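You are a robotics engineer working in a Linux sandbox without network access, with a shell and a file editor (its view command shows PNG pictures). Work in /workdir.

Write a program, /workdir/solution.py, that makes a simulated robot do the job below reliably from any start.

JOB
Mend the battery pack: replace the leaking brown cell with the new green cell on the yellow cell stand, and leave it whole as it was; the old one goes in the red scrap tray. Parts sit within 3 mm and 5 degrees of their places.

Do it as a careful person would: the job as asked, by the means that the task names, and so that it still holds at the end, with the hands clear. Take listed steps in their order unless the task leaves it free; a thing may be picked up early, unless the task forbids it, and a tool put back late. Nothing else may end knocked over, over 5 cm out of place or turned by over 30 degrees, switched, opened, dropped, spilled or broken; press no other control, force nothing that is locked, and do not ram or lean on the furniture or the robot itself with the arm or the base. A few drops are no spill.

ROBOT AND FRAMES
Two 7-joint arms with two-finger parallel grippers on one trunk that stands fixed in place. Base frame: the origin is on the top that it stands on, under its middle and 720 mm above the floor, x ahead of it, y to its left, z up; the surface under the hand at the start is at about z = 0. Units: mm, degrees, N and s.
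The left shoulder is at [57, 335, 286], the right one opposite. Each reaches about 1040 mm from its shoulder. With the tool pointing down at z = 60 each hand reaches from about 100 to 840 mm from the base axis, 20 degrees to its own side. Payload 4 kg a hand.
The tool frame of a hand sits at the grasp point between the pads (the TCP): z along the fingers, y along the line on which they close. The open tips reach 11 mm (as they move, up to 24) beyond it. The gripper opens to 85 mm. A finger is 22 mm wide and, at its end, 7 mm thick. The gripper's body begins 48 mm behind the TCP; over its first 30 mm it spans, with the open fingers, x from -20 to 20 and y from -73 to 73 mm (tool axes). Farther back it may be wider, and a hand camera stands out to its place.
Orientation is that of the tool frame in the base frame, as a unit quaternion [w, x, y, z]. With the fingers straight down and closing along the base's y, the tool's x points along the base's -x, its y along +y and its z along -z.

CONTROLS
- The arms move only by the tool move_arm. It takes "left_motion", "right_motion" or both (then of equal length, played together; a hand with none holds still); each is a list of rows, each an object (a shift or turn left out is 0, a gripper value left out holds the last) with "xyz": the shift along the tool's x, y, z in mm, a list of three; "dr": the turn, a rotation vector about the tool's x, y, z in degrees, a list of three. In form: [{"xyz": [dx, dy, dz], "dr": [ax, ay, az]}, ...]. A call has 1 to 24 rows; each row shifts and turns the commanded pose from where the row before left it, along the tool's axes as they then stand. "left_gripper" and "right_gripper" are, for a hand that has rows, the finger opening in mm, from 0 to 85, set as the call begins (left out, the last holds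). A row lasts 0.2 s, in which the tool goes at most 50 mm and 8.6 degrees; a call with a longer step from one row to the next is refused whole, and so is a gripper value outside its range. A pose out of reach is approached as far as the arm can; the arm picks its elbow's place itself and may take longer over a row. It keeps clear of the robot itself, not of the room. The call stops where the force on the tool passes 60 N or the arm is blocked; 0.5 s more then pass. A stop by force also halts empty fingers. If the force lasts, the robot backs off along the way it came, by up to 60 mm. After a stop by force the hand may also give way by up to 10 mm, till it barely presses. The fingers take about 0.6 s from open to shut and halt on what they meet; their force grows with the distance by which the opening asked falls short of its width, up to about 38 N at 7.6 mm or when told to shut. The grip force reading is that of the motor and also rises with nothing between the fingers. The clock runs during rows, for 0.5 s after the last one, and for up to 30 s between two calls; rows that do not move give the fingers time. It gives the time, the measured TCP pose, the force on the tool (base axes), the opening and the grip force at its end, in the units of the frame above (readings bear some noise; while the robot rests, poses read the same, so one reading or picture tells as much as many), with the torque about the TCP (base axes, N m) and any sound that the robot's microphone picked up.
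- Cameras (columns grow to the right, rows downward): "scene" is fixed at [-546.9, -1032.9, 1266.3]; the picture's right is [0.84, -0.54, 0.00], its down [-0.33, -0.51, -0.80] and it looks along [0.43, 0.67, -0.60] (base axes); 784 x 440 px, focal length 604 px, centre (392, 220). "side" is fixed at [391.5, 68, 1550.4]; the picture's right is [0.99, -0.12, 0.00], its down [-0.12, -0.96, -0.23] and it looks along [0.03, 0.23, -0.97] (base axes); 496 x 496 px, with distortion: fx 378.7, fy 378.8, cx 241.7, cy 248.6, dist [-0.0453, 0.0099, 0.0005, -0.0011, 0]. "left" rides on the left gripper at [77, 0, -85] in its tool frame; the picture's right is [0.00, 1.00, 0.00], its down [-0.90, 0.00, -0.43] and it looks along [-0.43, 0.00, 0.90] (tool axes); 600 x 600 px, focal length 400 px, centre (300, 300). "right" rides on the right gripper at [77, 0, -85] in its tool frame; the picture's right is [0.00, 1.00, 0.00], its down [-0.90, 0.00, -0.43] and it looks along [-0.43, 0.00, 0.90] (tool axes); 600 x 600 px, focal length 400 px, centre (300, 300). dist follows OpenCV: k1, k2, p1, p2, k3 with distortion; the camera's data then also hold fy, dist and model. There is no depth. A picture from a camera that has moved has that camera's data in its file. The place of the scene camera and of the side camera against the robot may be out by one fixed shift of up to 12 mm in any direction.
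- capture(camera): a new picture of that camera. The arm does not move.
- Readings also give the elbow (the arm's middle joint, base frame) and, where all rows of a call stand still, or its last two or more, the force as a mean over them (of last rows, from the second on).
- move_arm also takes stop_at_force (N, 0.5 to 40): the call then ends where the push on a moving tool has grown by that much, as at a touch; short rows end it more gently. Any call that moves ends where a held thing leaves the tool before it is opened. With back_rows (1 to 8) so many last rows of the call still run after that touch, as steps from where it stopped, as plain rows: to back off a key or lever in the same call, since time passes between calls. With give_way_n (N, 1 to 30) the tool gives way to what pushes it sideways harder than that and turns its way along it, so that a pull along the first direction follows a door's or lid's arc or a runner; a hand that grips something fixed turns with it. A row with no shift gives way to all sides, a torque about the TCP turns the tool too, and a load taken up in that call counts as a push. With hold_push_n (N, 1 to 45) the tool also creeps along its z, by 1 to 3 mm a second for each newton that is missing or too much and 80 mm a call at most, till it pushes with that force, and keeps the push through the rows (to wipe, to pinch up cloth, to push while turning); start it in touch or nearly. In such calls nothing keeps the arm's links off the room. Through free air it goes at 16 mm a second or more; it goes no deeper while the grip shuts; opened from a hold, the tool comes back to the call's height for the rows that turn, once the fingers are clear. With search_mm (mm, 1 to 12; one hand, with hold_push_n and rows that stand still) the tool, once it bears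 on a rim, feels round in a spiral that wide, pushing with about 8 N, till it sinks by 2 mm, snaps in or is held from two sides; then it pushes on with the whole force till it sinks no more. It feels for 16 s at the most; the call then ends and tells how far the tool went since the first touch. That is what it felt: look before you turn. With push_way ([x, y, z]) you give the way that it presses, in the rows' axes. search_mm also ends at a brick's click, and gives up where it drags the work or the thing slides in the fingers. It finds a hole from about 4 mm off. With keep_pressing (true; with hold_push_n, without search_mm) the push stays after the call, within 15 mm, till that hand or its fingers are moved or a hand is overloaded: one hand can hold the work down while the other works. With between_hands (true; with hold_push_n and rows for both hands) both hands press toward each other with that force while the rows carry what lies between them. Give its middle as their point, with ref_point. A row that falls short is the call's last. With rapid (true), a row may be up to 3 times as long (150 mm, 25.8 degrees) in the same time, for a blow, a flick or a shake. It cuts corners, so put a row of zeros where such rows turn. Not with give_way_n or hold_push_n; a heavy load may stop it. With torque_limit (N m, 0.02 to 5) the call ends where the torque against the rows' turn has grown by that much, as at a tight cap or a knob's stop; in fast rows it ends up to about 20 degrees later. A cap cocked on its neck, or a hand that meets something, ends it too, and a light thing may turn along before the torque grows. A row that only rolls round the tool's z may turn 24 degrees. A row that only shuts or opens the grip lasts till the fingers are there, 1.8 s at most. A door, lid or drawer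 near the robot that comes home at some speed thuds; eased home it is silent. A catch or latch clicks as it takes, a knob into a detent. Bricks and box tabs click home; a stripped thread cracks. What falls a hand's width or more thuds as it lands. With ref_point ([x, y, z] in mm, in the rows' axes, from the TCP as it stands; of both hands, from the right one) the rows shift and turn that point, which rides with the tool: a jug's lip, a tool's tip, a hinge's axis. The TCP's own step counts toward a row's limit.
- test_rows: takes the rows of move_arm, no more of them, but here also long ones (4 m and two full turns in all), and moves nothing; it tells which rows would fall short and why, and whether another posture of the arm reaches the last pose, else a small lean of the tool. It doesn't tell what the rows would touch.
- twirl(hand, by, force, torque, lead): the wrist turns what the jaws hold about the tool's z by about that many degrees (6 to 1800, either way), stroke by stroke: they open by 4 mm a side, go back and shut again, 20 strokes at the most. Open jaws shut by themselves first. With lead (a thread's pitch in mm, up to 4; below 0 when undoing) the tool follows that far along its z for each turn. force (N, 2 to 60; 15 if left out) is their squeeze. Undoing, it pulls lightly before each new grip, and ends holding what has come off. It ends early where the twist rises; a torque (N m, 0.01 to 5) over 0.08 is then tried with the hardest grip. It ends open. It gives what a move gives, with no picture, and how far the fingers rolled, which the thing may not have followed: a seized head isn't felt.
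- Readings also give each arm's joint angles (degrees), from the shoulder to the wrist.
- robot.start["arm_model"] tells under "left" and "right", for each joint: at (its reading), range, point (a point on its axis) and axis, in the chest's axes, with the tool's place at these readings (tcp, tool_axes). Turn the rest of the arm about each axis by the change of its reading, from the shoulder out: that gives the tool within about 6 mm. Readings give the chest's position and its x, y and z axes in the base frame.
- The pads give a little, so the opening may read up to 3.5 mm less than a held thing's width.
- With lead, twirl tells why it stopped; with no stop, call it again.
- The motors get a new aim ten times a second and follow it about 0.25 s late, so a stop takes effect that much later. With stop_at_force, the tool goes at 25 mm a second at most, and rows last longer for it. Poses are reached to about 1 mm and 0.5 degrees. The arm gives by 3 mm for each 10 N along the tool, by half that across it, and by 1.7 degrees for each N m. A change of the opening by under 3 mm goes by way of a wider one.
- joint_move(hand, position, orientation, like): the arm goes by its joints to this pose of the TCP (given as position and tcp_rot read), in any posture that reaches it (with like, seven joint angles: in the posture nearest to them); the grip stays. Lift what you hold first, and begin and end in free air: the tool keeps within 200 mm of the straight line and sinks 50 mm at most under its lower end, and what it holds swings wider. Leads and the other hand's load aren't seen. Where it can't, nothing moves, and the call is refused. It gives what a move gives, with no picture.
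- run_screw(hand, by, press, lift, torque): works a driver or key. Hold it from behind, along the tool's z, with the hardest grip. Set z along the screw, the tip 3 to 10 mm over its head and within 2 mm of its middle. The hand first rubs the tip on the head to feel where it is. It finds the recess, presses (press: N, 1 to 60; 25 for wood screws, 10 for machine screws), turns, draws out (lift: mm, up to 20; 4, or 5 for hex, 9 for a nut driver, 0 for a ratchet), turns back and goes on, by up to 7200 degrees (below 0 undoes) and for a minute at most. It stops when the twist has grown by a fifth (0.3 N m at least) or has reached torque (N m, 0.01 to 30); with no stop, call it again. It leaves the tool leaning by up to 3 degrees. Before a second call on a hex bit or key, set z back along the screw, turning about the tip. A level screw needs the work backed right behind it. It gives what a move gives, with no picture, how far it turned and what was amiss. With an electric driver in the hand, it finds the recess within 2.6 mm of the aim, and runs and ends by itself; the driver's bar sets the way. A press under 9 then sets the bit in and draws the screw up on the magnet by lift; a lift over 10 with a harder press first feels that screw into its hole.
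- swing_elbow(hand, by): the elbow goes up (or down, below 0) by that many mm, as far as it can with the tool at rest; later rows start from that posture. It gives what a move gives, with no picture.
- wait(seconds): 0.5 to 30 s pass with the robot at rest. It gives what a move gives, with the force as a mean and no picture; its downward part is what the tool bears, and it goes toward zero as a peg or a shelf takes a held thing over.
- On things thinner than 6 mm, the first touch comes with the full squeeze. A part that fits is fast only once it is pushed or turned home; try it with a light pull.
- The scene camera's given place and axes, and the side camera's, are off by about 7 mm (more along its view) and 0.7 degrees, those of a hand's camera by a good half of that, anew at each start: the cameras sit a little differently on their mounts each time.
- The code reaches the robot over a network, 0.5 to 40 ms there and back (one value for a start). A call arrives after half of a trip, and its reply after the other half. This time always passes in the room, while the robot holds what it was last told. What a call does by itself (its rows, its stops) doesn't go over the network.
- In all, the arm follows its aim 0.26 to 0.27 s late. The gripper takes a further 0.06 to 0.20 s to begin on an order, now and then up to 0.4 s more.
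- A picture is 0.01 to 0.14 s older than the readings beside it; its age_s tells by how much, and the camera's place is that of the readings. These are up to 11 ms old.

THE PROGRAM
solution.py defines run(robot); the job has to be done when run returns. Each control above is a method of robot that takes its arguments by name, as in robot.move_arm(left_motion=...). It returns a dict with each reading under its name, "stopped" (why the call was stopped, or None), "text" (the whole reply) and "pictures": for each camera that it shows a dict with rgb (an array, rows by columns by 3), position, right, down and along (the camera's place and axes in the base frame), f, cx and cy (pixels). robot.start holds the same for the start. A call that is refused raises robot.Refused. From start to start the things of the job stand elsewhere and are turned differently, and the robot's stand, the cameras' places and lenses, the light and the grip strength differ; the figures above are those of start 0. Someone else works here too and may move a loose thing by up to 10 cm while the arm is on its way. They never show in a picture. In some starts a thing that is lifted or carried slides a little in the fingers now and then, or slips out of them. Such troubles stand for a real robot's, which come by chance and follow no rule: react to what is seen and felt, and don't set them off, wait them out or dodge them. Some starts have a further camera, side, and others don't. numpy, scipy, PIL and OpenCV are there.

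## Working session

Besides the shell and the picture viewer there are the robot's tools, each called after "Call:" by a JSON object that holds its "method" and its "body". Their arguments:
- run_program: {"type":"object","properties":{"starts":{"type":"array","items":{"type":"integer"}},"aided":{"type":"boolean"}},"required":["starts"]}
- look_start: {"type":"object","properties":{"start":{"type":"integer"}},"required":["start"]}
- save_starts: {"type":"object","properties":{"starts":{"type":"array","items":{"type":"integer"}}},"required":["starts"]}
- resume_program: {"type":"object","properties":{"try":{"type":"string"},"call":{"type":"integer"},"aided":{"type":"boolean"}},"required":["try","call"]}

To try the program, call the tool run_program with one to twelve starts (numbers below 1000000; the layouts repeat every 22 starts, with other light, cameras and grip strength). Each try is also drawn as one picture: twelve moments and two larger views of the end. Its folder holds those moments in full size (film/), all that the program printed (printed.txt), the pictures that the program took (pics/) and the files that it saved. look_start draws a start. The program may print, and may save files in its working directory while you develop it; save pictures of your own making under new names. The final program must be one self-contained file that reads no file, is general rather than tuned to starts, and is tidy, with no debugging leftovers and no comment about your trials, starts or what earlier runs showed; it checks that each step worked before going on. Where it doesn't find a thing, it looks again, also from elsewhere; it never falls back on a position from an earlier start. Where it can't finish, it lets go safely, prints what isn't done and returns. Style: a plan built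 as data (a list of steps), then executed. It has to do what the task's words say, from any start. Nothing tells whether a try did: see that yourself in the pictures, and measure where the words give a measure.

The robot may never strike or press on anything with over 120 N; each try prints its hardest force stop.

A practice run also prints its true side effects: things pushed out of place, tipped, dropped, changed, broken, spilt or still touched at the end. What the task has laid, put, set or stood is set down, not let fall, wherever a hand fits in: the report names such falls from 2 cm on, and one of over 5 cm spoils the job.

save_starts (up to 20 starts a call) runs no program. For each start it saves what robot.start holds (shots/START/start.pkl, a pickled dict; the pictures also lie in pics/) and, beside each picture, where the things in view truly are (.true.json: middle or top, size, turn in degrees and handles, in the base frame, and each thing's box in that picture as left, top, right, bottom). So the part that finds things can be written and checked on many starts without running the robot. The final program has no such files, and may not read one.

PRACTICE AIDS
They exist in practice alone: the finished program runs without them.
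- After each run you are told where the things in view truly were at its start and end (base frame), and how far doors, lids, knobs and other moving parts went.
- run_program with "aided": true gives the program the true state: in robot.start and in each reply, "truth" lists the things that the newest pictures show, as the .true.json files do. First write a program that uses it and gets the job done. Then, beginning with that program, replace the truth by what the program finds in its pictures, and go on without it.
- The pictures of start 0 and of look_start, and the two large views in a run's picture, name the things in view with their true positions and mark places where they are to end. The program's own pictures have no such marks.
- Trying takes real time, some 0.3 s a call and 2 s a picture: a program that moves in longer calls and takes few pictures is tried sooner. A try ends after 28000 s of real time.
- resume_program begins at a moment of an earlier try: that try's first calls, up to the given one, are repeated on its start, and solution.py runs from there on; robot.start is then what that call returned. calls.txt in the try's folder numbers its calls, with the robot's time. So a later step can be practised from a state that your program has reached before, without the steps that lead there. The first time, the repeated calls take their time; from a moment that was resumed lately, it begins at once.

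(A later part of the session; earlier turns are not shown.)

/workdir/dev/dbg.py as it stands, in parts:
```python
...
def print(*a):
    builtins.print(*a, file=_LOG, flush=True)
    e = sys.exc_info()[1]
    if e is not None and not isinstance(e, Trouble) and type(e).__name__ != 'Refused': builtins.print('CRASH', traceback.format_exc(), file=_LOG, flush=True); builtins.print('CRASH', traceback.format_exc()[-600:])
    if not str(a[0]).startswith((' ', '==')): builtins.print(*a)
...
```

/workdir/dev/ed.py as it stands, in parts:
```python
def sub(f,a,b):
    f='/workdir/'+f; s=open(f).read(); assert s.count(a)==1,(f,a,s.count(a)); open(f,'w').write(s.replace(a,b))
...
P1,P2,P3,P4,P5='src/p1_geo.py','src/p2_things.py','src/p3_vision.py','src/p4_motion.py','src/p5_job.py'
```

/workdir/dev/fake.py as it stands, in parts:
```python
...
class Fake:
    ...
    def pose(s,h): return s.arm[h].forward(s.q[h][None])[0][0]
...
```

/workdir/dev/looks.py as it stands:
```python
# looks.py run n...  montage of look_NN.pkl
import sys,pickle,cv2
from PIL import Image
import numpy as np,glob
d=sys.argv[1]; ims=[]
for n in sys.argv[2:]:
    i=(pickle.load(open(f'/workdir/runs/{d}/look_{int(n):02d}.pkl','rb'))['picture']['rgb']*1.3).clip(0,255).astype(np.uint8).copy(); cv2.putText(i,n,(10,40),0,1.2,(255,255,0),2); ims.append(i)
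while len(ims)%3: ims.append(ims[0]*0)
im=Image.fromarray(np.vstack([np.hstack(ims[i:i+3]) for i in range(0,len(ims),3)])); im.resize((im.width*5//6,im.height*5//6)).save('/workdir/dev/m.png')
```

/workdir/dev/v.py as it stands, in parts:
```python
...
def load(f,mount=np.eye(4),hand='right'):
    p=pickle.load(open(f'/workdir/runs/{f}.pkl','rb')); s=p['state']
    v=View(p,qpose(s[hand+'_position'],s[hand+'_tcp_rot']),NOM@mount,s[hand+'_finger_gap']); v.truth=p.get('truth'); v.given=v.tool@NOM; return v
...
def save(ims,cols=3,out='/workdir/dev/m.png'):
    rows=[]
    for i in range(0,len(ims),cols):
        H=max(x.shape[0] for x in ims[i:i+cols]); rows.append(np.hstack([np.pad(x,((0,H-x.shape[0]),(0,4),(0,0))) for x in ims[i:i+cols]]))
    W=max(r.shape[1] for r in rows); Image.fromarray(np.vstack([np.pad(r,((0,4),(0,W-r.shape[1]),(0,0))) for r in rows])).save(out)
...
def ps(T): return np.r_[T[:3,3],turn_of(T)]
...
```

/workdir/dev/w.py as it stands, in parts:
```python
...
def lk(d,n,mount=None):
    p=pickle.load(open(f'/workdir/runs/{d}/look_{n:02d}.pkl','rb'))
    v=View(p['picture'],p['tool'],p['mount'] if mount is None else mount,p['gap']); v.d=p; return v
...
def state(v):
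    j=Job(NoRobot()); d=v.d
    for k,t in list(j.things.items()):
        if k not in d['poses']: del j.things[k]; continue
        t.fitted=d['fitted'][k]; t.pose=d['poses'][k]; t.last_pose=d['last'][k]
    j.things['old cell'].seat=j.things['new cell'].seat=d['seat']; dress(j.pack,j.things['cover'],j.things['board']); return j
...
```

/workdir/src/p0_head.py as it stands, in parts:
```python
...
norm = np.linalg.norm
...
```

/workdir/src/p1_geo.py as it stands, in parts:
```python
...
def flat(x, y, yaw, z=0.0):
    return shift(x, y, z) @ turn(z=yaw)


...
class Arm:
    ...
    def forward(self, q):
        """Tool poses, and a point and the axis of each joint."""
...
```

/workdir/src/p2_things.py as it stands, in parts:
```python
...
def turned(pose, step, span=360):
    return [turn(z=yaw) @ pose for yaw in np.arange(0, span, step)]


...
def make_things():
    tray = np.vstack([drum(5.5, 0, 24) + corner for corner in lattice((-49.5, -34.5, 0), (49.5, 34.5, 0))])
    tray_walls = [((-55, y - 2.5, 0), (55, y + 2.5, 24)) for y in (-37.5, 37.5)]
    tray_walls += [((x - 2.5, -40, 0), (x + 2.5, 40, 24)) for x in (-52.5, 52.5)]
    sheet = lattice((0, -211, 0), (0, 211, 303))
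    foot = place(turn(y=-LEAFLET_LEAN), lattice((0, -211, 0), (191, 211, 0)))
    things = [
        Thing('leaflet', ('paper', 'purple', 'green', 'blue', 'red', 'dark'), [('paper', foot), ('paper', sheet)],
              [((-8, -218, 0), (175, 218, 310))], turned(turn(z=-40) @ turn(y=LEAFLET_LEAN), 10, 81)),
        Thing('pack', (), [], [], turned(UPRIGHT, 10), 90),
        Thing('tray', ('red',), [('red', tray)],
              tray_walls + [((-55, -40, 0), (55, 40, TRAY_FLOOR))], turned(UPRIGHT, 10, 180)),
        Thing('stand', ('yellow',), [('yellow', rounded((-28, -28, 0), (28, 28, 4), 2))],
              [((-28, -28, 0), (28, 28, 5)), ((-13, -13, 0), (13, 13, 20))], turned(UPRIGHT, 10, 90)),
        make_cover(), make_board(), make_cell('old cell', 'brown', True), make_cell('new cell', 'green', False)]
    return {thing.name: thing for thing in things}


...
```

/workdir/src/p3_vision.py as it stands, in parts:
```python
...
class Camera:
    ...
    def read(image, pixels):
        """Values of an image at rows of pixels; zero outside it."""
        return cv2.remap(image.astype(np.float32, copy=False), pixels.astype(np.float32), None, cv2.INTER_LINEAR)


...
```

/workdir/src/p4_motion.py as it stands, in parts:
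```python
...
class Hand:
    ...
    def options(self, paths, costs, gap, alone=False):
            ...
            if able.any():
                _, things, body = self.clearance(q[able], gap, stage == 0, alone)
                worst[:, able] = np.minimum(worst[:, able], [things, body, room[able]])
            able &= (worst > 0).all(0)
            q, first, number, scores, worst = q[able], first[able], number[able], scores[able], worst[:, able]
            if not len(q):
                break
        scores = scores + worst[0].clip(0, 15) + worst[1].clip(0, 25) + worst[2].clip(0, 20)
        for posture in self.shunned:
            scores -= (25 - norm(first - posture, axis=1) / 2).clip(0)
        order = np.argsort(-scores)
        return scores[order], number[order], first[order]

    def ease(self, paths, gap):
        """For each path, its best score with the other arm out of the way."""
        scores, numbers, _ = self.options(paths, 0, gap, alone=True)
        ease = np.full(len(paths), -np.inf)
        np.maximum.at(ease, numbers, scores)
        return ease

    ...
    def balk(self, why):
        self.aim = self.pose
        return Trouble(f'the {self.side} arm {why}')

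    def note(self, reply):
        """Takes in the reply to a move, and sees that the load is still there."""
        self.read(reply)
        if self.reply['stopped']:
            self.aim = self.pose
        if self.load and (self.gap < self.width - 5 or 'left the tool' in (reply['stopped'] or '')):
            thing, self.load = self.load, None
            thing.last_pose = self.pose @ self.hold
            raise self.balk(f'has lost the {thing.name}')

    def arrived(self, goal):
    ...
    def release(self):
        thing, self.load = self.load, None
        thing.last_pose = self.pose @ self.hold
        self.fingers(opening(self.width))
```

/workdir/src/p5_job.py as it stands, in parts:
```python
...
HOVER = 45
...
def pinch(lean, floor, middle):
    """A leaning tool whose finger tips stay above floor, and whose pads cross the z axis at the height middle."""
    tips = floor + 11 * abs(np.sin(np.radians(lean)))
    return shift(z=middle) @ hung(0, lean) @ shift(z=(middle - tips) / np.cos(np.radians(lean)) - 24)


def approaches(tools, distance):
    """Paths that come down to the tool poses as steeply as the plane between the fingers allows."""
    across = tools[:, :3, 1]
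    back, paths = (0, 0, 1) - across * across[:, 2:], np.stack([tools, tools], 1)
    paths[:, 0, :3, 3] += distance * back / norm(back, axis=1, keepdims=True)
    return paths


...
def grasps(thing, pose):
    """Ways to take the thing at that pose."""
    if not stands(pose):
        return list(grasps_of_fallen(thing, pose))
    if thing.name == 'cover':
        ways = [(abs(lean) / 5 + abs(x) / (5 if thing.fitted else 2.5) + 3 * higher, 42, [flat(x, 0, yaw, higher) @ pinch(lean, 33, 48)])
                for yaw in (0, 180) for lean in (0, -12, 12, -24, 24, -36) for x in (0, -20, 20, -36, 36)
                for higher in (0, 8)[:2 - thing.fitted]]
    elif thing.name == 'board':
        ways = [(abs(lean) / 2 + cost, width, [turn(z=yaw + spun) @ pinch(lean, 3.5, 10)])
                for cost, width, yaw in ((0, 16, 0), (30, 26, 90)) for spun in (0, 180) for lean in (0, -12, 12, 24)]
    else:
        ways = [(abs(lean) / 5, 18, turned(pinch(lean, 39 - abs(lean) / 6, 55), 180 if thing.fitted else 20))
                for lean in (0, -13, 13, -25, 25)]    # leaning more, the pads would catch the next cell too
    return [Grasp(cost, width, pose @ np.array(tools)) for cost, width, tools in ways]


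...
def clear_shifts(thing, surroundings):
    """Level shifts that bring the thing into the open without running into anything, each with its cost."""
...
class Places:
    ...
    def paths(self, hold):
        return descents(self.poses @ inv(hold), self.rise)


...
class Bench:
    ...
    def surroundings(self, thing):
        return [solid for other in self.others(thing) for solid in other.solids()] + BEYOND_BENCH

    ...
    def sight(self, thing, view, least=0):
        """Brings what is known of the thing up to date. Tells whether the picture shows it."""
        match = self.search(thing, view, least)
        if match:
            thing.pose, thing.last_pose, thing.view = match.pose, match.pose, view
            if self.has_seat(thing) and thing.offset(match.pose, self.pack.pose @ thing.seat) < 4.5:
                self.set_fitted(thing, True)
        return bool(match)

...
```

```bash
cd /workdir && cat dev/dbg.py; cat dev/rdrop.py; cat runs/040_start2217/log.txt | cut -c1-220 | sed -n 1,200p
```

```text
# ======== development only
import pickle, builtins, sys, traceback
np.set_printoptions(precision=1, suppress=True, linewidth=200)
_LOG = open('log.txt', 'w')
def print(*a):
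    builtins.print(*a, file=_LOG, flush=True)
    e = sys.exc_info()[1]
    if e is not None and not isinstance(e, Trouble) and type(e).__name__ != 'Refused': builtins.print('CRASH', traceback.format_exc(), file=_LOG, flush=True); builtins.print('CRASH', traceback.format_exc()[-600:])
    if not str(a[0]).startswith((' ', '==')): builtins.print(*a)
_N = {'pack': 'battery pack case', 'cover': 'pack cover', 'board': 'blue contact board', 'tray': 'red scrap tray',
      'stand': 'yellow cell stand', 'leaflet': 'leaflet', 'new cell': 'green cell', 'old cell': 'brown'}
_C = {'pack': (17.5, 0, 39), 'cover': (0, 0, 31), 'board': (0, 0, 7), 'tray': (0, 0, 3), 'stand': (0, 0, 10),
      'leaflet': (24, 0, 162.5), 'new cell': (0, 0, 32.5), 'old cell': (0, 0, 32.5)}
_S = dict(n=0, truth=None, t=0, calls=0)
def _ps(T): return np.r_[T[:3, 3], turn_of(T)]
def _err(thing, pose):
    c = place(pose, [_C[thing.name]])[0]; tilt = np.degrees(np.arccos(np.clip(pose[2, 2], -1, 1)))
    ts = [t for t in _S['truth'] or [] if _N[thing.name] in t['name'] and ('centre' in t or 'top' in t)]
    if not ts: return f'{c} yaw {yaw_of(pose):.1f} tilt {tilt:.1f}'
    t = min(ts, key=lambda t: norm(np.array(t.get('centre', t.get('top'))) - c))
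    return f"{c} err {c - t.get('centre', t.get('top'))} yaw {yaw_of(pose):.1f}/{t.get('yaw')} tilt {tilt:.1f}/{t.get('tilt')}"
class _Spy:
    def __init__(s, robot): s.robot = robot
    def __getattr__(s, k): return getattr(s.robot, k)
    def capture(s, camera):
        r = s.robot.capture(camera=camera); _S['truth'] = r.get('truth'); _S['n'] += 1; _S['calls'] += 1; job = _S['job']; h = getattr(job, camera)
        pickle.dump(dict(picture=r['pictures'][camera], tool=h.pose, mount=h.mount, gap=h.gap, truth=r.get('truth'), side=camera, load=h.load and h.load.name, hold=h.hold,
                         calibrated=h.calibrated, poses={k: t.pose for k, t in job.things.items()}, last={k: t.last_pose for k, t in job.things.items()},
                         fitted={k: t.fitted for k, t in job.things.items()}, seat=job.things['old cell'].seat, time=_S['t']), open(f"look_{_S['n']:02d}.pkl", 'wb'))
        return r
_look = Hand.look
def look(self):
    h0 = self.hold; view = _look(self)
    if self.load:
        v = View(dict(self.picture, rgb=view.rgb), self.pose, self.mount, self.gap); m = fit([v], self.load.patches, self.pose @ self.hold, self.pose, IN_FINGERS)
        print(f"  #{_S['n']} held {self.load.name} {m.share:.2f} n{m.count} d", _ps(self.hold @ inv(h0)), _err(self.load, self.pose @ self.hold))
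    return view
Hand.look = look
_search = Bench.search
def search(self, thing, view, least=0):
    m = _search(self, thing, view, least)
    print(f"  #{_S['n']} {thing.name}", f'{m.share:.2f} n{m.count} ' + _err(thing, m.pose) if m else 'NOT SEEN'); return m
Bench.search = search
_hop = Hand.hop
def hop(self, q):
    q0 = self.q; ok = _hop(self, q)
    if not ok: print('   REFUSED', q0, q, self.arm.forward(q[None])[0][0][:3, 3], np.min(self.clearance(np.linspace(q0, q, 10), self.gap, True), 1))
    return ok
Hand.hop = hop
_call = Hand.note
def call(self, reply):
    _S['calls'] += 1
    try: _call(self, reply)
    finally:
        L = self.reply; _S['t'] = L['time']
        extra = [l[:130] for l in L['text'].split('\n') if l.startswith(('heard', 'out of', 'warn')) or 'reach' in l]
        if L['stopped'] or extra:
            print(f"   t{L['time']:.0f} c{_S['calls']} {self.side} {self.pose[:3, 3]} F{self.force} gap {self.gap}", ('touch' if 'as was asked' in L['stopped'] else L['stopped'][:200]) if L['stopped'] else '', *extra)
Hand.note = call
_grasp = Hand.grasp
def grasp(self, thing, *a):
    _grasp(self, thing, *a); print(f'   grasp {self.side} {thing.name} gap {self.gap} tcp {self.pose[:3, 3]} lean {np.degrees(np.arccos(min(1, -self.pose[2, 2]))):.0f} F{self.force}')
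Hand.grasp = grasp
_lis = Job.lower_into_seat
def lis(self, thing, seat):
    print(f'   seat {(seat @ inv(self.right.hold))[:3, 3]}'); _lis(self, thing, seat)
Job.lower_into_seat = lis
_w = Hand.weight
def weight(self):
    w = _w(self); print('   weight', w); return w
Hand.weight = weight
_init = Bench.__init__
def init(self, robot): _S['job'] = self; _init(self, _Spy(robot))
Bench.__init__ = init
def _wrap(title, step):
    def f(job, *a):
        print(f"== {title} t{_S['t']:.0f} c{_S['calls']}"); ms = [h.mount for h in (job.left, job.right)]; step(job, *a)
        for m, h in zip(ms, (job.left, job.right)):
            if h.mount is not m: print('  mount', h.side, _ps(inv(m) @ h.mount).round(2).tolist(), _err(job.pack, job.pack.pose))
    return f
PLAN = [(t, _wrap(t, s), *a) for t, s, *a in PLAN]

# random forced drops
import random
_D = dict(cfg=[], carries={}, hops=0)
_NAMES = ['cover', 'cover', 'cover', 'board', 'board', 'new cell', 'new cell', 'old cell']
_init2 = Bench.__init__
def init2(self, robot):
    rnd = random.Random(str(robot.start['left_position'] + robot.start['right_position']))
    for name in sorted(set(rnd.sample(_NAMES, 2))):
        _D['cfg'].append((name, 1 if 'cell' in name else rnd.choice((1, 2)), rnd.choice((0, 1, 1, 1, 2, 2)), round(rnd.gauss(0, 12)), round(rnd.gauss(0, 10)), 0))
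    print('  drops', _D['cfg']); _init2(self, robot)
Bench.__init__ = init2
def _maybe(hand):
    if not hand.load: return
    for c in _D['cfg']:
        name, nth, hop, rx, ry, dz = c
        if name == hand.load.name and nth == _D['carries'].get(name) and hop <= _D['hops']:
            _D['cfg'].remove(c); R = hand.robot.robot; s = hand.side
            if dz: R.move_arm(**{s + '_motion': [{'xyz': (hand.pose[2, :3] * dz / 6).tolist()}] * 6})
            n = int(np.hypot(rx, ry) / 6) + 1
            R.move_arm(**{s + '_motion': [{'dr': [rx / n, ry / n, 0]}] * n})
            R.move_arm(**{s + '_motion': [{'xyz': [0, 0, 0]}] * 5, s + '_gripper': 85})
            R.move_arm(**{s + '_motion': [{'dr': [-rx / n, -ry / n, 0]}] * n})
            if dz < 0: R.move_arm(**{s + '_motion': [{'xyz': (-hand.pose[2, :3] * dz / 6).tolist()}] * 6})
            print('  DROPPED', c, (hand.pose @ hand.hold)[:3, 3])
            hand.note(R.move_arm(**{s + '_motion': [{'xyz': [0, 0, 0]}], s + '_gripper': 0}))
_lift2 = Hand.lift
def lift2(self, height):
    _D['carries'][self.load.name] = _D['carries'].get(self.load.name, 0) + 1; _D['hops'] = 0
    _lift2(self, height); _maybe(self)
Hand.lift = lift2
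_hop2 = Hand.hop
def hop2(self, q):
    ok = _hop2(self, q)
    if self.load: _D['hops'] += 1; _maybe(self)
    return ok
Hand.hop = hop2
== raise the hands t0 c0
== find the things on the bench t5 c4
  #1 leaflet 0.91 n260 [351.9 132.  130.8] err [ 0.9 -3.  -2.2] yaw 4.3/-85.0 tilt 28.8/0
  #1 pack 0.91 n325 [122.3 155.   39. ] err [-4.7 -2.   0. ] yaw -109.5/-109.0 tilt 0.0/0
  #1 tray 1.00 n128 [  53.6 -173.9    3. ] err [-6.4 -3.9  0. ] yaw 89.5/-90.0 tilt 0.0/None
  #1 stand 1.00 n60 [ 173.9 -127.7   10. ] err [-6.1 -2.7 -0. ] yaw 89.8/-90.0 tilt 0.0/0
  #1 new cell 0.76 n22 [154.6   1.4  32.5] err [-5.4 -1.6 -0.5] yaw 2.1/-153.0 tilt 0.0/0
== calibrate the hand camera t13 c9
  #3 pack 0.99 n594 [121.1 157.1  39. ] err [-5.9  0.1  0. ] yaw -109.4/-109.0 tilt 0.0/0
  #4 pack 0.94 n648 [122.9 155.3  39. ] err [-4.1 -1.7  0. ] yaw -109.4/-109.0 tilt 0.0/0
  #5 pack 0.88 n565 [123.  159.7  39. ] err [-4.   2.7  0. ] yaw -109.3/-109.0 tilt 0.0/0
  #6 pack 0.99 n599 [128.  161.2  39. ] err [1.  4.2 0. ] yaw -109.4/-109.0 tilt 0.0/0
  #7 pack 0.94 n676 [129.4 161.5  39. ] err [2.4 4.5 0. ] yaw -109.3/-109.0 tilt 0.0/0
  #7 leaflet 0.83 n241 [357.3 136.6 130.8] err [ 6.3  1.6 -2.2] yaw 4.9/-85.0 tilt 28.8/0
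  #7 tray 1.00 n129 [  60.5 -170.4    3. ] err [ 0.5 -0.4  0. ] yaw 89.9/-90.0 tilt 0.0/None
  #7 stand 1.00 n60 [ 180.9 -125.5   10. ] err [ 0.9 -0.5 -0. ] yaw 90.2/-90.0 tilt 0.0/0
  #7 new cell 0.77 n23 [160.8   3.5  32.5] err [ 0.8  0.5 -0.5] yaw -2.9/-153.0 tilt 0.0/0
  mount right [2.6, 2.75, -0.53, -0.34, 0.08, -0.48] [126.4 157.3  39. ] err [-0.6  0.3  0. ] yaw -108.9/-109.0 tilt 0.0/0
== look at the new cell t32 c20
  #8 new cell 1.00 n40 [160.3   3.6  32.5] err [ 0.3  0.6 -0.5] yaw -11.6/-153.0 tilt 0.0/0
== take the cover off t36 c22
  #9 pack 0.96 n685 [126.6 157.   39. ] err [-0.4 -0.   0. ] yaw -108.9/-109.0 tilt 0.0/0
  #10 pack 1.00 n540 [126.8 160.2  39. ] err [-0.2  3.2  0. ] yaw -108.8/-109.0 tilt 0.0/0
   grasp left cover gap 41.8 tcp [136.8 187.4  90.2] lean 24 F[ 0.3 -0.2  0.1]
   t81 c39 right [109.8  73.2  46.8] F[ 0.5  0.5 -0.1] gap 0.0 touch
   t86 c41 left [137.1 187.8 101.9] F[ 1.1 -0.5 -0.6] gap 41.8  heard: pop
   weight 0.8
  #11 held cover 0.94 n477 d [ 0.  0.  0.  0. -0. -0.] [132.1 173.9 123.9] err [ 0.1 -0.1 -0.1] yaw -108.7/-109.0 tilt 0.0/0
  #12 held cover 0.70 n354 d [ 0.  0.  0.  0. -0. -0.] [ 315.8 -225.2   75.3] err [ 0.8  0.8 -0.7] yaw 30.1/30.0 tilt 0.2/0
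   t118 c56 left [ 302.8 -232.5   86.9] F[0.1 0.9 0.8] gap 4.8 touch
take the cover off: the left arm has lost the cover
   t127 c59 left [354.6 -83.2 274.8] F[-0.1  1.3  3. ] gap 0.0 stopped (left hand): the held thing left the tool; the commanded pose is now the measured one heard: thud
take the cover off: the left arm stopped 35 mm short
  #13 pack 0.91 n386 [126.7 157.5  39. ] err [-0.3 -0.5 -0. ] yaw -108.9/-109.0 tilt 0.0/0
  #14 cover 0.78 n113 [376.1 -93.1  31. ] err [ 2.1 -0.1 -2. ] yaw 36.2/36.0 tilt 0.0/2
  #15 pack 0.94 n589 [126.6 157.7  39. ] err [-0.4 -0.3 -0. ] yaw -108.9/-109.0 tilt 0.0/0
  #15 board 0.88 n223 [132.2 174.5  77.9] err [0.2 0.5 1.9] yaw -109.0/-109.0 tilt 0.6/0
== take the cover off t158 c72
== take the contact board off t158 c72
  #16 pack 0.93 n586 [126.4 157.7  39. ] err [-0.6 -0.3 -0. ] yaw -108.9/-109.0 tilt 0.0/0
   grasp right board gap 16.0 tcp [132.1 174.5  96.2] lean 0 F[0.2 0.3 0.9]
  #17 held board 0.88 n147 d [ 0.  0.  0.  0.  0. -0.] [131.8 174.2 121.5] err [-0.2  0.2 -0.5] yaw -109.1/-109.0 tilt 0.3/1
  #18 held board 0.84 n141 d [ 0.  0.  0.  0.  0. -0.] [ 40.2 174.7  51.7] err [ 0.2  0.7 -0.3] yaw -119.9/-120.0 tilt 0.1/0
   t181 c86 right [ 40.1 175.5  27.1] F[-0.7  0.5  1.4] gap 16.0 touch
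== find the leaking cell t183 c88
  #19 pack 0.96 n270 [126.3 157.   39. ] err [ 0.3 -0.  -0. ] yaw -109.0/-109.0 tilt 0.0/0
== put the leaking cell in the scrap tray t193 c91
  #20 pack 0.96 n295 [126.3 157.   39. ] err [ 0.3 -0.  -0. ] yaw -109.0/-109.0 tilt 0.0/0
   grasp right old cell gap 17.7 tcp [123.7 150.1  66.9] lean 13 F[ 0.2 -0.1 -0.1]
  #21 held old cell 0.89 n62 d [ 0.  0.  0.  0.  0. -0.] [124.7 152.5 124.6] err [-0.3 -0.5 -0.4] yaw -108.8/-109.0 tilt 0.2/0
  #22 held old cell 0.83 n59 d [ 0.  0.  0.  0.  0. -0.] [  55.5 -176.6   71.4] err [-0.5 -0.6  0.4] yaw -129.9/-130.0 tilt 62.1/62
  #22 tray 0.91 n210 [  59.5 -170.3    3. ] err [-0.5 -0.3  0. ] yaw 90.0/-90.0 tilt 0.0/None
   t219 c106 right [  70.5 -157.6   42. ] F[-0.4  0.2 -0.7] gap 17.7 touch
  #23 tray 1.00 n216 [  59.4 -170.5    3. ] err [-0.6 -0.5  0. ] yaw 90.0/-90.0 tilt 0.0/None
== fit the new cell t227 c112
  #24 new cell 1.00 n40 [160.4   3.7  32.5] err [ 0.4  0.7 -0.5] yaw -15.3/-153.0 tilt 0.0/0
  #25 new cell 0.92 n79 [160.2   3.6  32.5] err [ 0.2  0.6 -0.5] yaw -15.0/-153.0 tilt 0.0/0
   grasp right new cell gap 18.6 tcp [160.2   3.1  63.3] lean 0 F[0.1 0.1 0. ]
  #26 held new cell 0.92 n80 d [ 0.  0. -0. -0.  0.  0.] [159.7   3.4  77.6] err [-0.3 -0.6 -0.4] yaw 165.7/-153.0 tilt 0.2/0
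  #27 held new cell 0.88 n77 d [ 0.  0. -0. -0.  0.  0.] [190.7 129.4 134. ] err [-0.3 -0.6  0. ] yaw -109.0/-68.0 tilt 0.1/0
  #27 pack 0.98 n219 [126.4 157.3  39. ] err [ 0.4  0.3 -0. ] yaw -109.1/-109.0 tilt 0.0/0
   seat [124.7 152.1  67.3]
   t260 c129 right [124.7 152.4  67.3] F[0.  0.1 0.3] gap 18.1 touch
  #28 pack 0.98 n287 [126.1 157.5  39. ] err [ 0.1 -0.5  0. ] yaw -109.0/-109.0 tilt 0.0/0
  #28 new cell 1.00 n29 [124.3 152.7  36.4] err [-0.7 -0.3 -0.6] yaw -109.0/-68.0 tilt 0.0/0
== see that the pack holds five green cells t264 c133
  #29 pack 0.97 n281 [126.4 157.7  39. ] err [ 0.4 -0.3  0. ] yaw -109.0/-109.0 tilt 0.0/0
== fit the contact board t266 c135
  #30 board 0.85 n155 [ 40.  174.6   7. ] err [ 0.  -0.4 -0. ] yaw -119.8/-120.0 tilt 0.0/0
  #31 board 0.85 n193 [ 39.8 174.9   7. ] err [-0.2 -0.1 -0. ] yaw -119.7/-120.0 tilt 0.0/0
   grasp right board gap 15.9 tcp [ 39.7 174.9  26.8] lean 0 F[0.1 0.2 0.4]
  #32 held board 0.82 n137 d [ 0.  0. -0.  0.  0. -0.] [ 40.1 175.3  53.4] err [0.1 0.3 0.4] yaw -119.9/-120.0 tilt 0.1/0
  #33 held board 0.86 n144 d [ 0.  0. -0.  0.  0. -0.] [198.3 151.3 108. ] err [0.3 0.3 2. ] yaw -109.1/-109.0 tilt 0.3/0
  #33 pack 0.92 n327 [126.6 157.5  39. ] err [ 0.6 -0.5  0. ] yaw -109.0/-109.0 tilt 0.0/0
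   seat [132.3 173.9  95.8]
   t298 c153 right [132.2 174.3  98.7] F[0.2 0.  0.7] gap 15.9 touch
  #34 pack 0.95 n493 [126.4 157.7  39. ] err [ 0.4 -0.3  0. ] yaw -109.1/-109.0 tilt 0.0/0
  #34 board 0.88 n158 [132.2 174.4  77. ] err [ 0.2 -0.6  1. ] yaw -109.1/-109.0 tilt 0.0/0
== fit the cover t301 c157
  #35 cover 0.72 n345 [374.6 -93.4  32.6] err [ 0.6 -0.4 -0.4] yaw 35.9/36.0 tilt 2.0/2
  #36 pack 0.90 n358 [126.4 157.6  39. ] err [ 0.4 -0.4  0. ] yaw -109.2/-109.0 tilt 0.0/0
  #37 cover NOT SEEN
  #38 cover NOT SEEN
  #39 cover NOT SEEN
  #40 cover NOT SEEN
  #41 cover NOT SEEN
  #42 cover 0.63 n148 [308.5 -72.5  31. ] err [-0.5  1.5 -3. ] yaw 55.5/55.0 tilt 0.0/2
fit the cover: no grasp takes the cover to its place
  #43 pack 0.96 n445 [126.7 157.9  39. ] err [ 0.7 -0.1  0. ] yaw -109.1/-109.0 tilt 0.0/0
  #44 pack 0.94 n568 [126.3 158.1  39. ] err [0.3 0.1 0. ] yaw -109.1/-109.0 tilt 0.0/0
  #44 board 1.00 n255 [132.5 175.4  77.8] err [0.5 0.4 1.8] yaw -109.0/-109.0 tilt 1.2/0
== fit the cover t408 c195
  #45 cover NOT SEEN
fit the cover: the cover is not where it was
  #46 pack 0.94 n447 [126.6 157.4  39. ] err [ 0.6 -0.6  0. ] yaw -109.1/-109.0 tilt 0.0/0
  #47 cover 0.50 n172 [309.4 -75.2  31. ] err [ 0.4 -1.2 -3. ] yaw 55.1/55.0 tilt 0.0/2
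  #48 pack 0.92 n580 [126.4 157.7  39. ] err [ 0.4 -0.3  0. ] yaw -109.1/-109.0 tilt 0.0/0
  #48 board 0.93 n234 [132.2 174.6  77.4] err [ 0.2 -0.4  1.4] yaw -109.1/-109.0 tilt 0.0/0
== fit the cover t435 c206
  #49 cover NOT SEEN
fit the cover: the cover is not where it was
  #50 pack 0.95 n451 [126.5 158.2  39. ] err [0.5 0.2 0. ] yaw -109.0/-109.0 tilt 0.0/0
  #51 cover 0.51 n176 [309.7 -75.   31. ] err [ 0.7 -1.  -3. ] yaw 55.1/55.0 tilt 0.0/2
  #52 pack 0.92 n573 [126.5 157.5  39. ] err [ 0.5 -0.5  0. ] yaw -109.1/-109.0 tilt 0.0/0
  #52 board 0.93 n234 [132.1 174.3  77.3] err [ 0.1 -0.7  1.3] yaw -109.1/-109.0 tilt 0.2/0
== fit the cover t456 c217
  #53 cover NOT SEEN
fit the cover: the cover is not where it was
  #54 pack 0.94 n451 [126.6 157.4  39. ] err [ 0.6 -0.6 -0. ] yaw -109.1/-109.0 tilt 0.0/0
  #55 cover 0.51 n175 [309.9 -75.1  31. ] err [ 0.9 -1.1 -3. ] yaw 55.1/55.0 tilt 0.0/2
  #56 pack 0.90 n564 [126.4 157.6  39. ] err [ 0.4 -0.4 -0. ] yaw -109.1/-109.0 tilt 0.0/0
  #56 board 0.90 n226 [132.1 174.6  77.6] err [ 0.1 -0.4  1.6] yaw -109.2/-109.0 tilt 0.2/0
== fit the cover t478 c228
  #57 cover NOT SEEN
fit the cover: the cover is not where it was
  #58 pack 0.95 n452 [126.4 157.5  39. ] err [ 0.4 -0.5 -0. ] yaw -109.1/-109.0 tilt 0.0/0
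  #59 cover 0.50 n173 [309.6 -74.7  31. ] err [ 0.6 -0.7 -3. ] yaw 54.9/55.0 tilt 0.0/2
  #60 pack 0.92 n575 [126.4 157.6  39. ] err [ 0.4 -0.4 -0. ] yaw -109.0/-109.0 tilt 0.0/0
  #60 board 0.91 n228 [132.1 174.5  77.3] err [ 0.1 -0.5  1.3] yaw -109.1/-109.0 tilt 0.1/0
== fit the cover t503 c240
  #61 cover NOT SEEN
fit the cover: the cover is not where it was
  #62 pack 0.94 n447 [126.5 157.6  39. ] err [ 0.5 -0.4 -0. ] yaw -109.1/-109.0 tilt 0.0/0
  #63 cover 0.50 n174 [309.9 -74.9  31. ] err [ 0.9 -0.9 -3. ] yaw 54.9/55.0 tilt 0.0/2
  #64 pack 0.92 n573 [126.4 157.6  39. ] err [ 0.4 -0.4 -0. ] yaw -109.1/-109.0 tilt 0.0/0
  #64 board 0.92 n233 [132.2 174.4  77.3] err [ 0.2 -0.6  1.3] yaw -109.1/-109.0 tilt 0.0/0
== fit the cover t521 c250
  #65 cover NOT SEEN
fit the cover: the cover is not where it was
  #66 pack 0.95 n452 [126.3 157.2  39. ] err [ 0.3 -0.8 -0. ] yaw -109.1/-109.0 tilt 0.0/0
  #67 cover 0.50 n173 [309.9 -75.4  31. ] err [ 0.9 -1.4 -3. ] yaw 55.0/55.0 tilt 0.0/2
  #68 pack 0.92 n576 [126.5 157.5  39. ] err [ 0.5 -0.5  0. ] yaw -109.1/-109.0 tilt 0.0/0
  #68 board 0.92 n230 [132.3 174.3  77.4] err [ 0.3 -0.7  1.4] yaw -109.1/-109.0 tilt 0.0/0
== fit the cover t540 c261
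  #69 cover NOT SEEN
fit the cover: the cover is not where it was
Not done: fit the cover; press the cover home and try it; take the hands away
```

```bash
cd /workdir && python dev/looks.py 040_start2217 35 37 42 45 47 49
```

```text
(no output)
```

View /workdir/dev/m.png

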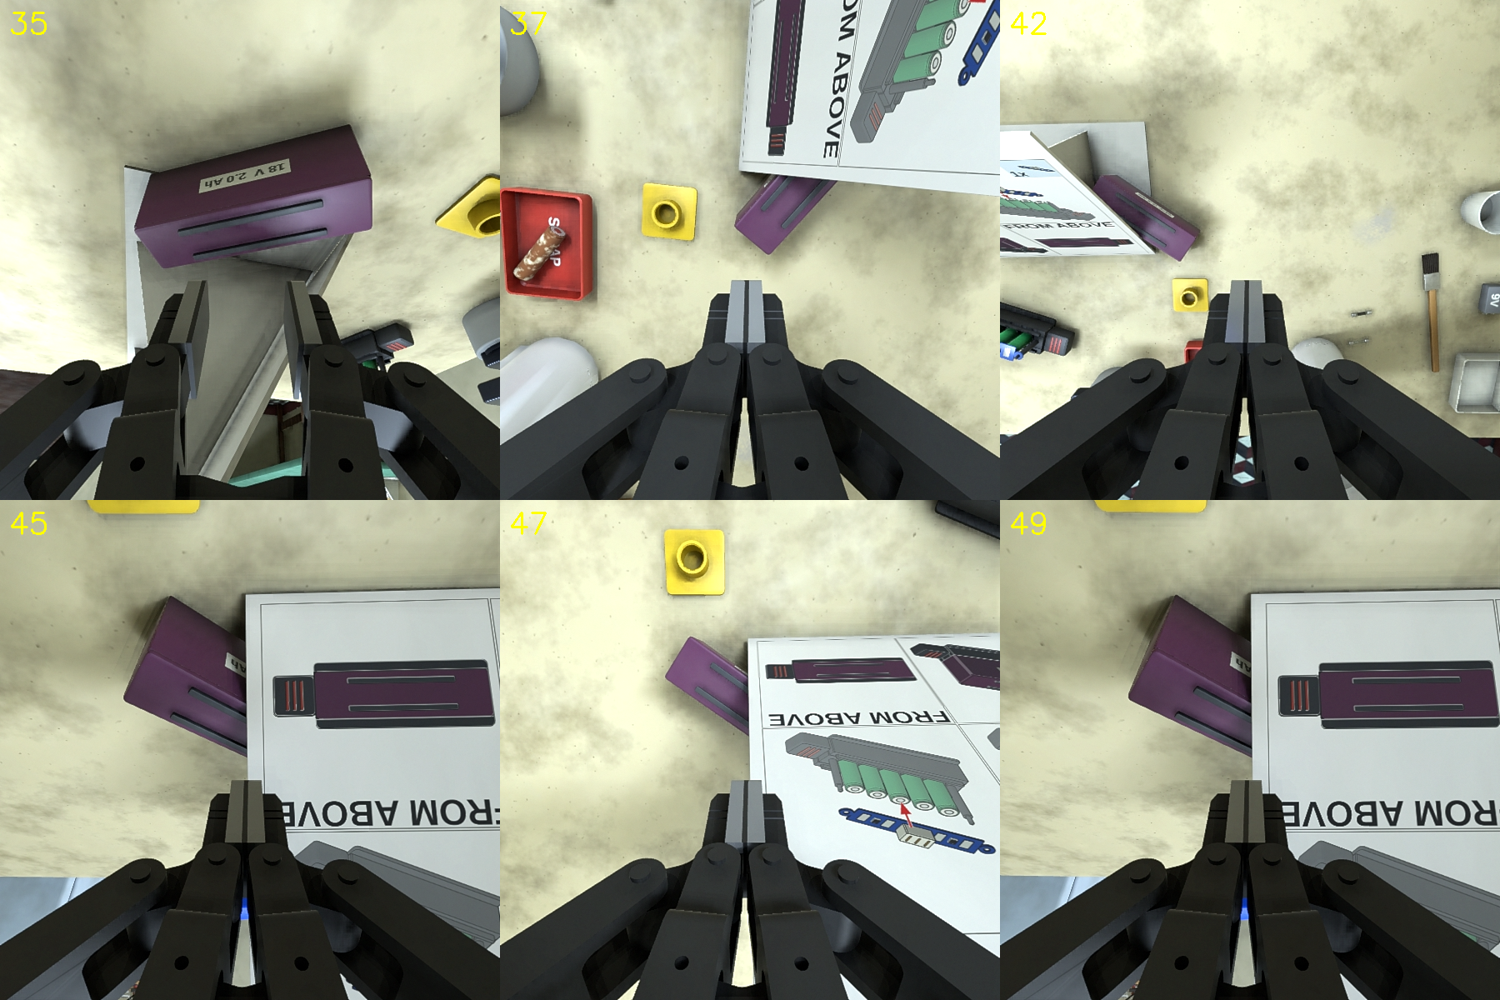

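```bash
cd /workdir && cat dev/ed.py; cp -r src dev/old/src8; cat > dev/t.py <<'E'
exec(open('/workdir/dev/w.py').read())
v=lk('040_start2217',36); j=state(v); c=j.things['cover']
v=lk('040_start2217',35); j=state(v); c=j.things['cover']; j.right.mount=v.d['mount']; j.right.calibrated=True
j.sight(c,v); print(ps(c.pose), ps(j.things['leaflet'].pose))
j.left.q=np.array([60,30,0,80,0,70,100.])
for x in (-36,-50,-60):
  for yaw in (0,180):
    r=[]
    for lean in (0,-12,12,-24,24,-36,36,-45,45,-55,55):
        tool=c.pose@flat(x,0,yaw)@pinch(lean,33,48)
        r.append(j.right.ease(approaches(tool[None],HOVER),56)[0])
    print(x,yaw,np.array(r))
print([ (by.round(),round(cost)) for by,cost in clear_shifts(c,j.surroundings(c)+j.fixtures)])
l=j.things['leaflet']; l.blocks.append(((-8,-218,0),(4,218,310)))
print([ (by.round(),round(cost)) for by,cost in clear_shifts(c,j.surroundings(c)+j.fixtures)])
E
python dev/t.py
```

```text
def sub(f,a,b):
    f='/workdir/'+f; s=open(f).read(); assert s.count(a)==1,(f,a,s.count(a)); open(f,'w').write(s.replace(a,b))
def between(f,a,b,new):
    f='/workdir/'+f; s=open(f).read(); assert s.count(a)==1,(f,a,s.count(a)); i=s.index(a); j=s.index(b,i) if b else len(s); open(f,'w').write(s[:i]+new+s[j:])
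P1,P2,P3,P4,P5='src/p1_geo.py','src/p2_things.py','src/p3_vision.py','src/p4_motion.py','src/p5_job.py'
[373.8 -93.   -0.    0.    0.   36.6] [258.4 128.1  -0.   -1.2  28.8   4.8]
-36 0 [-inf -inf -inf -inf -inf -inf -inf -inf -inf -inf -inf]
-36 180 [-inf -inf -inf -inf -inf -inf -inf -inf -inf -inf -inf]
-50 0 [-inf -inf -inf -inf -inf -inf -inf -inf -inf -inf -inf]
-50 180 [-inf -inf -inf -inf -inf -inf -inf -inf -inf -inf -inf]
-60 0 [-inf -inf -inf -inf -inf -inf -inf -inf -inf -inf -inf]
-60 180 [-inf -inf 47.2 -inf -inf -inf -inf -inf -inf -inf -inf]
[(array([-68.,  -8.,   0.]), 118), (array([-107.,  -12.,    0.]), 109), (array([-55., -41.,   0.]), 73), (array([-103.,  -76.,    0.]), 47), (array([-112.,  -83.,    0.]), 43), (array([-27., -62.,   0.]), 68), (array([-41., -95.,   0.]), 44), (array([ -53., -121.,    0.]), 48), (array([  8., -68.,   0.]), 64), (array([ 11., -91.,   0.]), 47), (array([  15., -131.,    0.]), 54), (array([ 41., -55.,   0.]), 62), (array([ 62., -84.,   0.]), 39), (array([  79., -106.,    0.]), 44), (array([ 62., -27.,   0.]), 104), (array([117., -51.,   0.]), 79), (array([139., -60.,   0.]), 66), (array([60.,  7.,  0.]), 125), (array([123.,  14.,   0.]), 117), (array([199.,  23.,   0.]), 106)]
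[(array([-40.,  -5.,   0.]), 120), (array([-55., -41.,   0.]), 73), (array([-103.,  -76.,    0.]), 47), (array([-112.,  -83.,    0.]), 43), (array([-27., -62.,   0.]), 68), (array([-41., -95.,   0.]), 44), (array([ -53., -121.,    0.]), 48), (array([  8., -68.,   0.]), 64), (array([ 11., -91.,   0.]), 47), (array([  15., -131.,    0.]), 54), (array([ 41., -55.,   0.]), 62), (array([ 62., -84.,   0.]), 39), (array([  79., -106.,    0.]), 44), (array([ 62., -27.,   0.]), 104), (array([117., -51.,   0.]), 79), (array([139., -60.,   0.]), 66), (array([60.,  7.,  0.]), 125), (array([123.,  14.,   0.]), 117), (array([199.,  23.,   0.]), 106)]
```

```bash
cd /workdir && python -c "
from PIL import Image
import glob
fs=[glob.glob(f'shots/{i}/pics/*scene.png')[0] for i in (17,3,9,14)]
ims=[Image.open(f).convert('RGB') for f in fs]
W,H=ims[0].size
m=Image.new('RGB',(W*2,H*2))
for k,i in enumerate(ims): m.paste(i,((k%2)*W,(k//2)*H))
m.save('dev/m.png')"
```

```text
(no output)
```

View /workdir/dev/m.png

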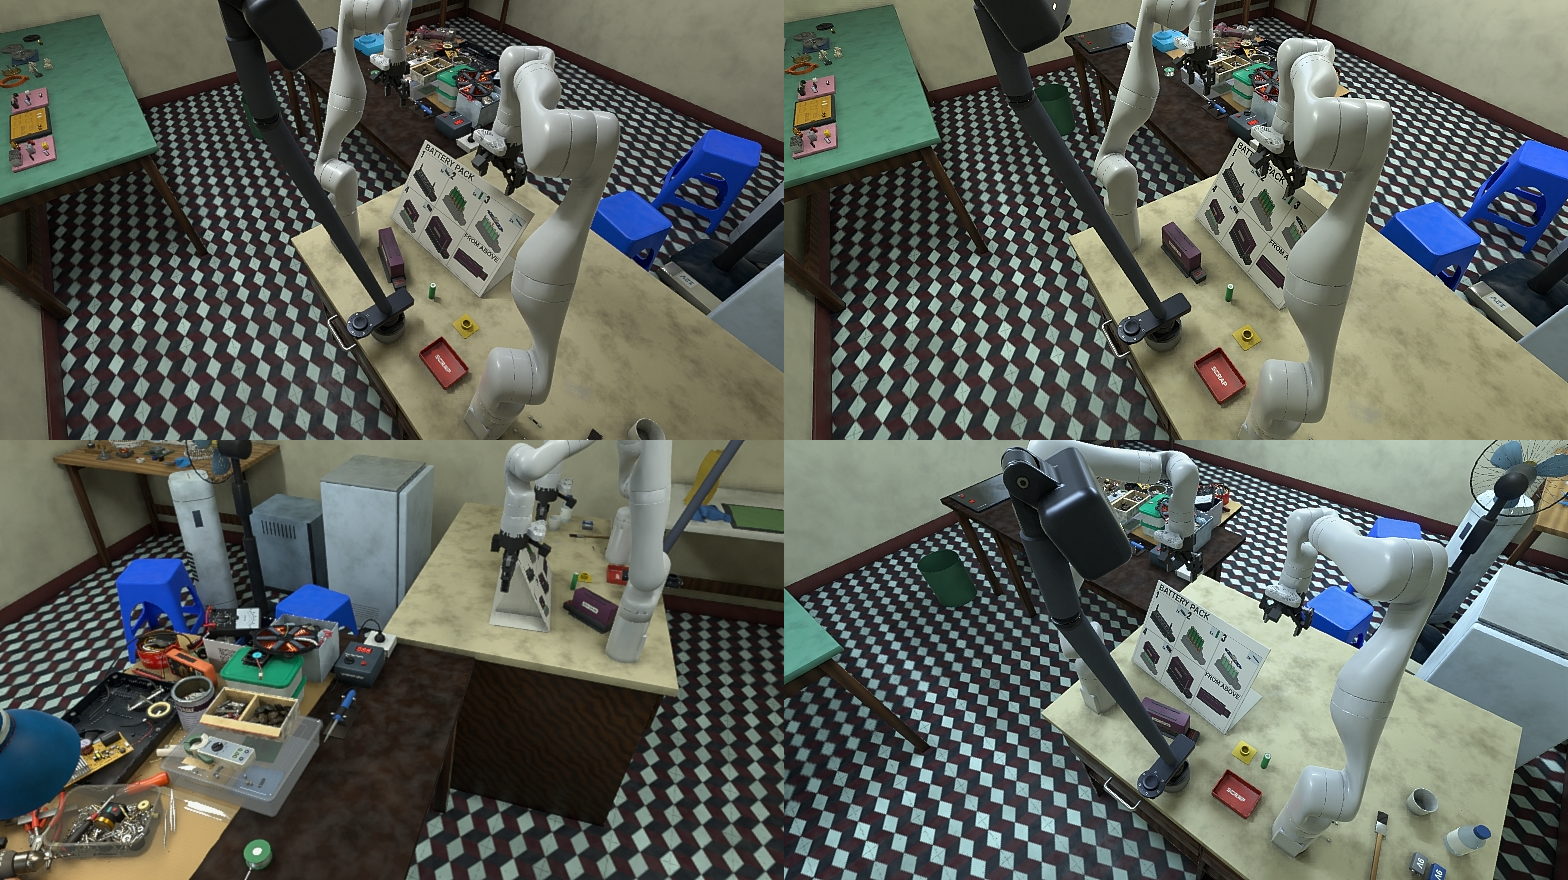

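```bash
cd /workdir && cat > dev/t0.py <<'E'
exec(open('/workdir/dev/ed.py').read())
sub(P4,"""            thing.last_pose = self.pose @ self.hold
            raise self.balk(f'has lost the {thing.name}')
""","""            raise self.balk(f'has lost the {thing.name}')
""")
sub(P4,"""            thing, self.load = self.load, None
            raise self.balk(f'has lost the {thing.name}')
""","""            name = self.load.name
            self.release()      # the fingers may still pinch an edge of it
            raise self.balk(f'has lost the {name}')
""")
sub(P4,"""        for posture in self.shunned:
            scores -= (25 - norm(first - posture, axis=1) / 2).clip(0)
""","""        for posture in self.shunned:
            distances = norm(paths[number, 0, :3, 3] - self.arm.forward(posture[None])[0][:, :3, 3], axis=1)
            scores -= (25 - norm(first - posture, axis=1) / 2).clip(0) + (20 - distances / 5).clip(0)
""")
sub(P2,"""              [((-8, -218, 0), (175, 218, 310))], turned(""","""              [((-8, -218, 0), (depth, 218, 310)) for depth in (4, 175)], turned(""")
sub(P5,"""        ways = [(abs(lean) / 5 + abs(x) / (5 if thing.fitted else 2.5) + 3 * higher, 42, [flat(x, 0, yaw, higher) @ pinch(lean, 33, 48)])
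                for yaw in (0, 180) for lean in (0, -12, 12, -24, 24, -36) for x in (0, -20, 20, -36, 36)
                for higher in (0, 8)[:2 - thing.fitted]]
""","""        spots = [(abs(x) / 5, x, 0) for x in (0, -20, 20, -36, 36)]
        if not thing.fitted:
            spots = [(abs(x) / 2.5 + 3 * z, x, z) for x in (0, -20, 20, -36, 36, -60, 60) for z in (0, 8)]
        ways = [(cost + abs(lean) / 5, 42, [flat(x, 0, yaw, z) @ pinch(lean, 33, 48)])
                for yaw in (0, 180) for lean in (0, -12, 12, -24, 24, -36) for cost, x, z in spots]
""")
sub(P5,"self.pack.pose @ thing.seat) < 4.5:","self.pack.pose @ thing.seat) < 6:")
E
python dev/t0.py; grep -n "def note" -A12 src/p4_motion.py; cat dev/fake.py | head -80
```

```text
260:    def note(self, reply):
261-        """Takes in the reply to a move, and sees that the load is still there."""
262-        self.read(reply)
263-        if self.reply['stopped']:
264-            self.aim = self.pose
265-        if self.load and (self.gap < self.width - 5 or 'left the tool' in (reply['stopped'] or '')):
266-            name = self.load.name
267-            self.release()      # the fingers may still pinch an edge of it
268-            raise self.balk(f'has lost the {name}')
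269-
270-    def arrived(self, goal):
271-        distance, angle = apart(self.pose, goal)
272-        if self.reply['stopped'] or distance > 5 or angle > 3:
import os
os.environ['OMP_NUM_THREADS']='1'; os.environ['OPENBLAS_NUM_THREADS']='1'
import pickle,json,glob,sys,time
exec(''.join(open(f'/workdir/src/{f}').read() for f in sorted(os.listdir('/workdir/src')) if f.endswith('.py')))
np.set_printoptions(precision=0,suppress=True,linewidth=200)
FLIP=int(os.environ.get('FLIP',0))
def layout(i):
    T={}
    for f in glob.glob(f'/workdir/shots/{i}/pics/*.true.json'):
        for t in json.load(open(f))['things']: T[t['name']]=t
    c=lambda n:(T[n].get('centre') or T[n]['top'])[:2]
    P={'pack':flat(*c('pack cover'),T['battery pack case']['yaw']),'tray':flat(*c('red scrap tray'),T['red scrap tray']['yaw'])}
    P['stand']=flat(*c('yellow cell stand'),T['yellow cell stand']['yaw']) if 'yellow cell stand' in T else flat(180,-125,0)
    P['leaflet']=flat(*c('leaflet'),T['leaflet']['yaw']+90)@shift(x=-95.5)@turn(y=28.8)
    g=T['green cell']; P['new cell']=flat(*c('green cell'),{2:-63,12:162}.get(i,0)+FLIP)@(LYING if g['tilt']>45 else np.eye(4))
    return P
class Fake:
    class Refused(Exception): pass
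    def __init__(s,i):
        s.start=pickle.load(open(f'/workdir/shots/{i}/start.pkl','rb')); s.arm={h:Arm(s.start,h) for h in('left','right')}
        s.q={h:np.array(s.start[h+'_joint angles']) for h in s.arm}; s.gap=dict(left=85,right=85); s.t=0; s.calls=0; s.pics=0; s.want=None; s.hops=0; s.top=0; s.job=None
    def pose(s,h): return s.arm[h].forward(s.q[h][None])[0][0]
    def reply(s,stopped=None):
        r=dict(stopped=stopped,text='heard: pop snap',time=s.t); s.calls+=1
        for h in s.arm:
            T=s.pose(h); x,y,z,w=Rotation.from_matrix(T[:3,:3]).as_quat()
            r.update({h+'_position':T[:3,3],h+'_tcp_rot':[w,x,y,z],h+'_joint angles':s.q[h],h+'_finger_gap':s.gap[h],h+'_ft_force':[0,0,0]})
        return r
    def joint_move(s,hand,position,orientation,like):
        if s.job and getattr(s.job,hand).load:
            H=getattr(s.job,hand); s.top=max(s.top,place(s.arm[hand].forward(np.linspace(s.q[hand],like,8))[0]@H.hold,H.load.points(1e3))[...,2].min(1).max())
        s.t+=.7+np.abs(np.array(like)-s.q[hand]).max()/20; s.q[hand]=np.array(like); s.hops+=1; return s.reply()
    def move_arm(s,**k):
        h='left' if 'left_motion' in k else 'right'; T=s.pose(h)
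        if h+'_gripper' in k: s.gap[h]=k[h+'_gripper'] or s.want or 0
        for r in k[h+'_motion']:
            T=T@shift(*r['xyz'])@turn(*r.get('dr',(0,0,0))); s.q[h]=s.arm[h].follow(s.q[h][None],T[None])[0][0]; s.t+=.2
        s.t+=.5
        if s.arm[h].room(s.q[h])<0: print('LIMIT',h,s.q[h])
        return s.reply()
def harness(i,verbose=False,upto=None,change=None):
    R=Fake(i); P=layout(i); log=[]
    if change: change(P)
    job=R.job=Job(R); job.P=P; job.log=log; job.R=R; well=WELLS[int(os.environ.get('WELL',3))]
    class FV(Camera):
        def __init__(s,*a):
            super().__init__(*a); s.calibrated=True
            s.maps={'table':~s.paint([place(p,job.things[n].points(30)) for n,p in P.items()]+[drum(55,0,286,x=60)+(0,y,0) for y in(-330,330)]+[lattice((-200,-900,0),(900,-372,0),50)])}
        def share_of(s,colour,pts):
            if sys._getframe(1).f_code.co_name=='scrap_old_cell': return .1
            if sys._getframe(1).f_code.co_name=='inspect': n=sys._getframe(1).f_locals['name']; return float(norm(pts.mean(0)-place(P[n],job.things[n].mark).mean(0))<5)
            if sys._getframe(2).f_code.co_name=='check_cells' or sys._getframe(3).f_code.co_name=='check_cells': return float(colour=='green')
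            return float((norm((pts.mean(0)-(P['pack']@well)[:3,3])[:2])<5)==(colour=='brown'))
    def look(s): R.pics+=1; return FV(s.picture,s.pose,s.mount,s.gap)
    Hand.look=look
    Bench.search=lambda s,thing,view,least=0:Match(P[thing.name].copy(),np.eye(4),1,100)
    globals()['fit']=lambda views,patches,pose,*a,**k:Match(pose,np.eye(4),1,100)
    def feel(s,goal,step=2,force=3.5):
        fn=sys._getframe(1).f_code.co_name
        up=22 if (fn=='put' and step<2) else 8 if (fn=='pull_cover' and force==5) or force==10 else 6 if fn=='lower_into_seat' else 0
        s.line(above(goal,up),step); return up>0
    Hand.feel=feel; Hand.weight=lambda s:5*(sys._getframe(2).f_code.co_name=='secure_cover')
    if not hasattr(Hand,'_grasp'): Hand._grasp=Hand.grasp; Hand._release=Hand.release; Job._po=Job.plan_opening
    def lean(T): return round(np.degrees(np.arccos(np.clip(-T[2,2],-1,1))))
    def grasp(s,t,*a):
        R.want=a[-1]; Hand._grasp(s,t,*a); R.want=None; P.pop(t.name,None); log.append(f"{s.side[0]}^{t.name.split()[0]}:{lean(s.pose)}")
    def release(s):
        t=s.load; Hand._release(s); p=P[t.name]=t.last_pose; log.append(f"v{p[0,3]:.0f},{p[1,3]:.0f}l{lean(s.pose)}t{180-lean(p)}h{R.top:.0f}"); R.top=0
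    def po(s):
        a,b=Job._po(s); log.append(f'hold{lean(b[1])}'); return a,b
    Hand.grasp=grasp; Hand.release=release; Job.plan_opening=po
    globals()['print']=lambda *a:log.append('!!'+str(a[0])) if not str(a[0]).startswith(' ') else None
    import builtins; t0=time.time()
    for st in PLAN[:upto]:
        t=time.time(); tt=R.t
        if not attempt(job,*st): log.append('FAILED'); break
        if verbose: builtins.print(f'{st[0]}: cpu {time.time()-t:.1f} sim {R.t-tt:.0f}')
    builtins.print(i,f'cpu{time.time()-t0:.0f} sim{R.t:.0f} c{R.calls} p{R.pics}',' '.join(log),flush=True); return job
if __name__=='__main__':
    for i in sys.argv[1:]: harness(int(i),len(sys.argv)==2)
```

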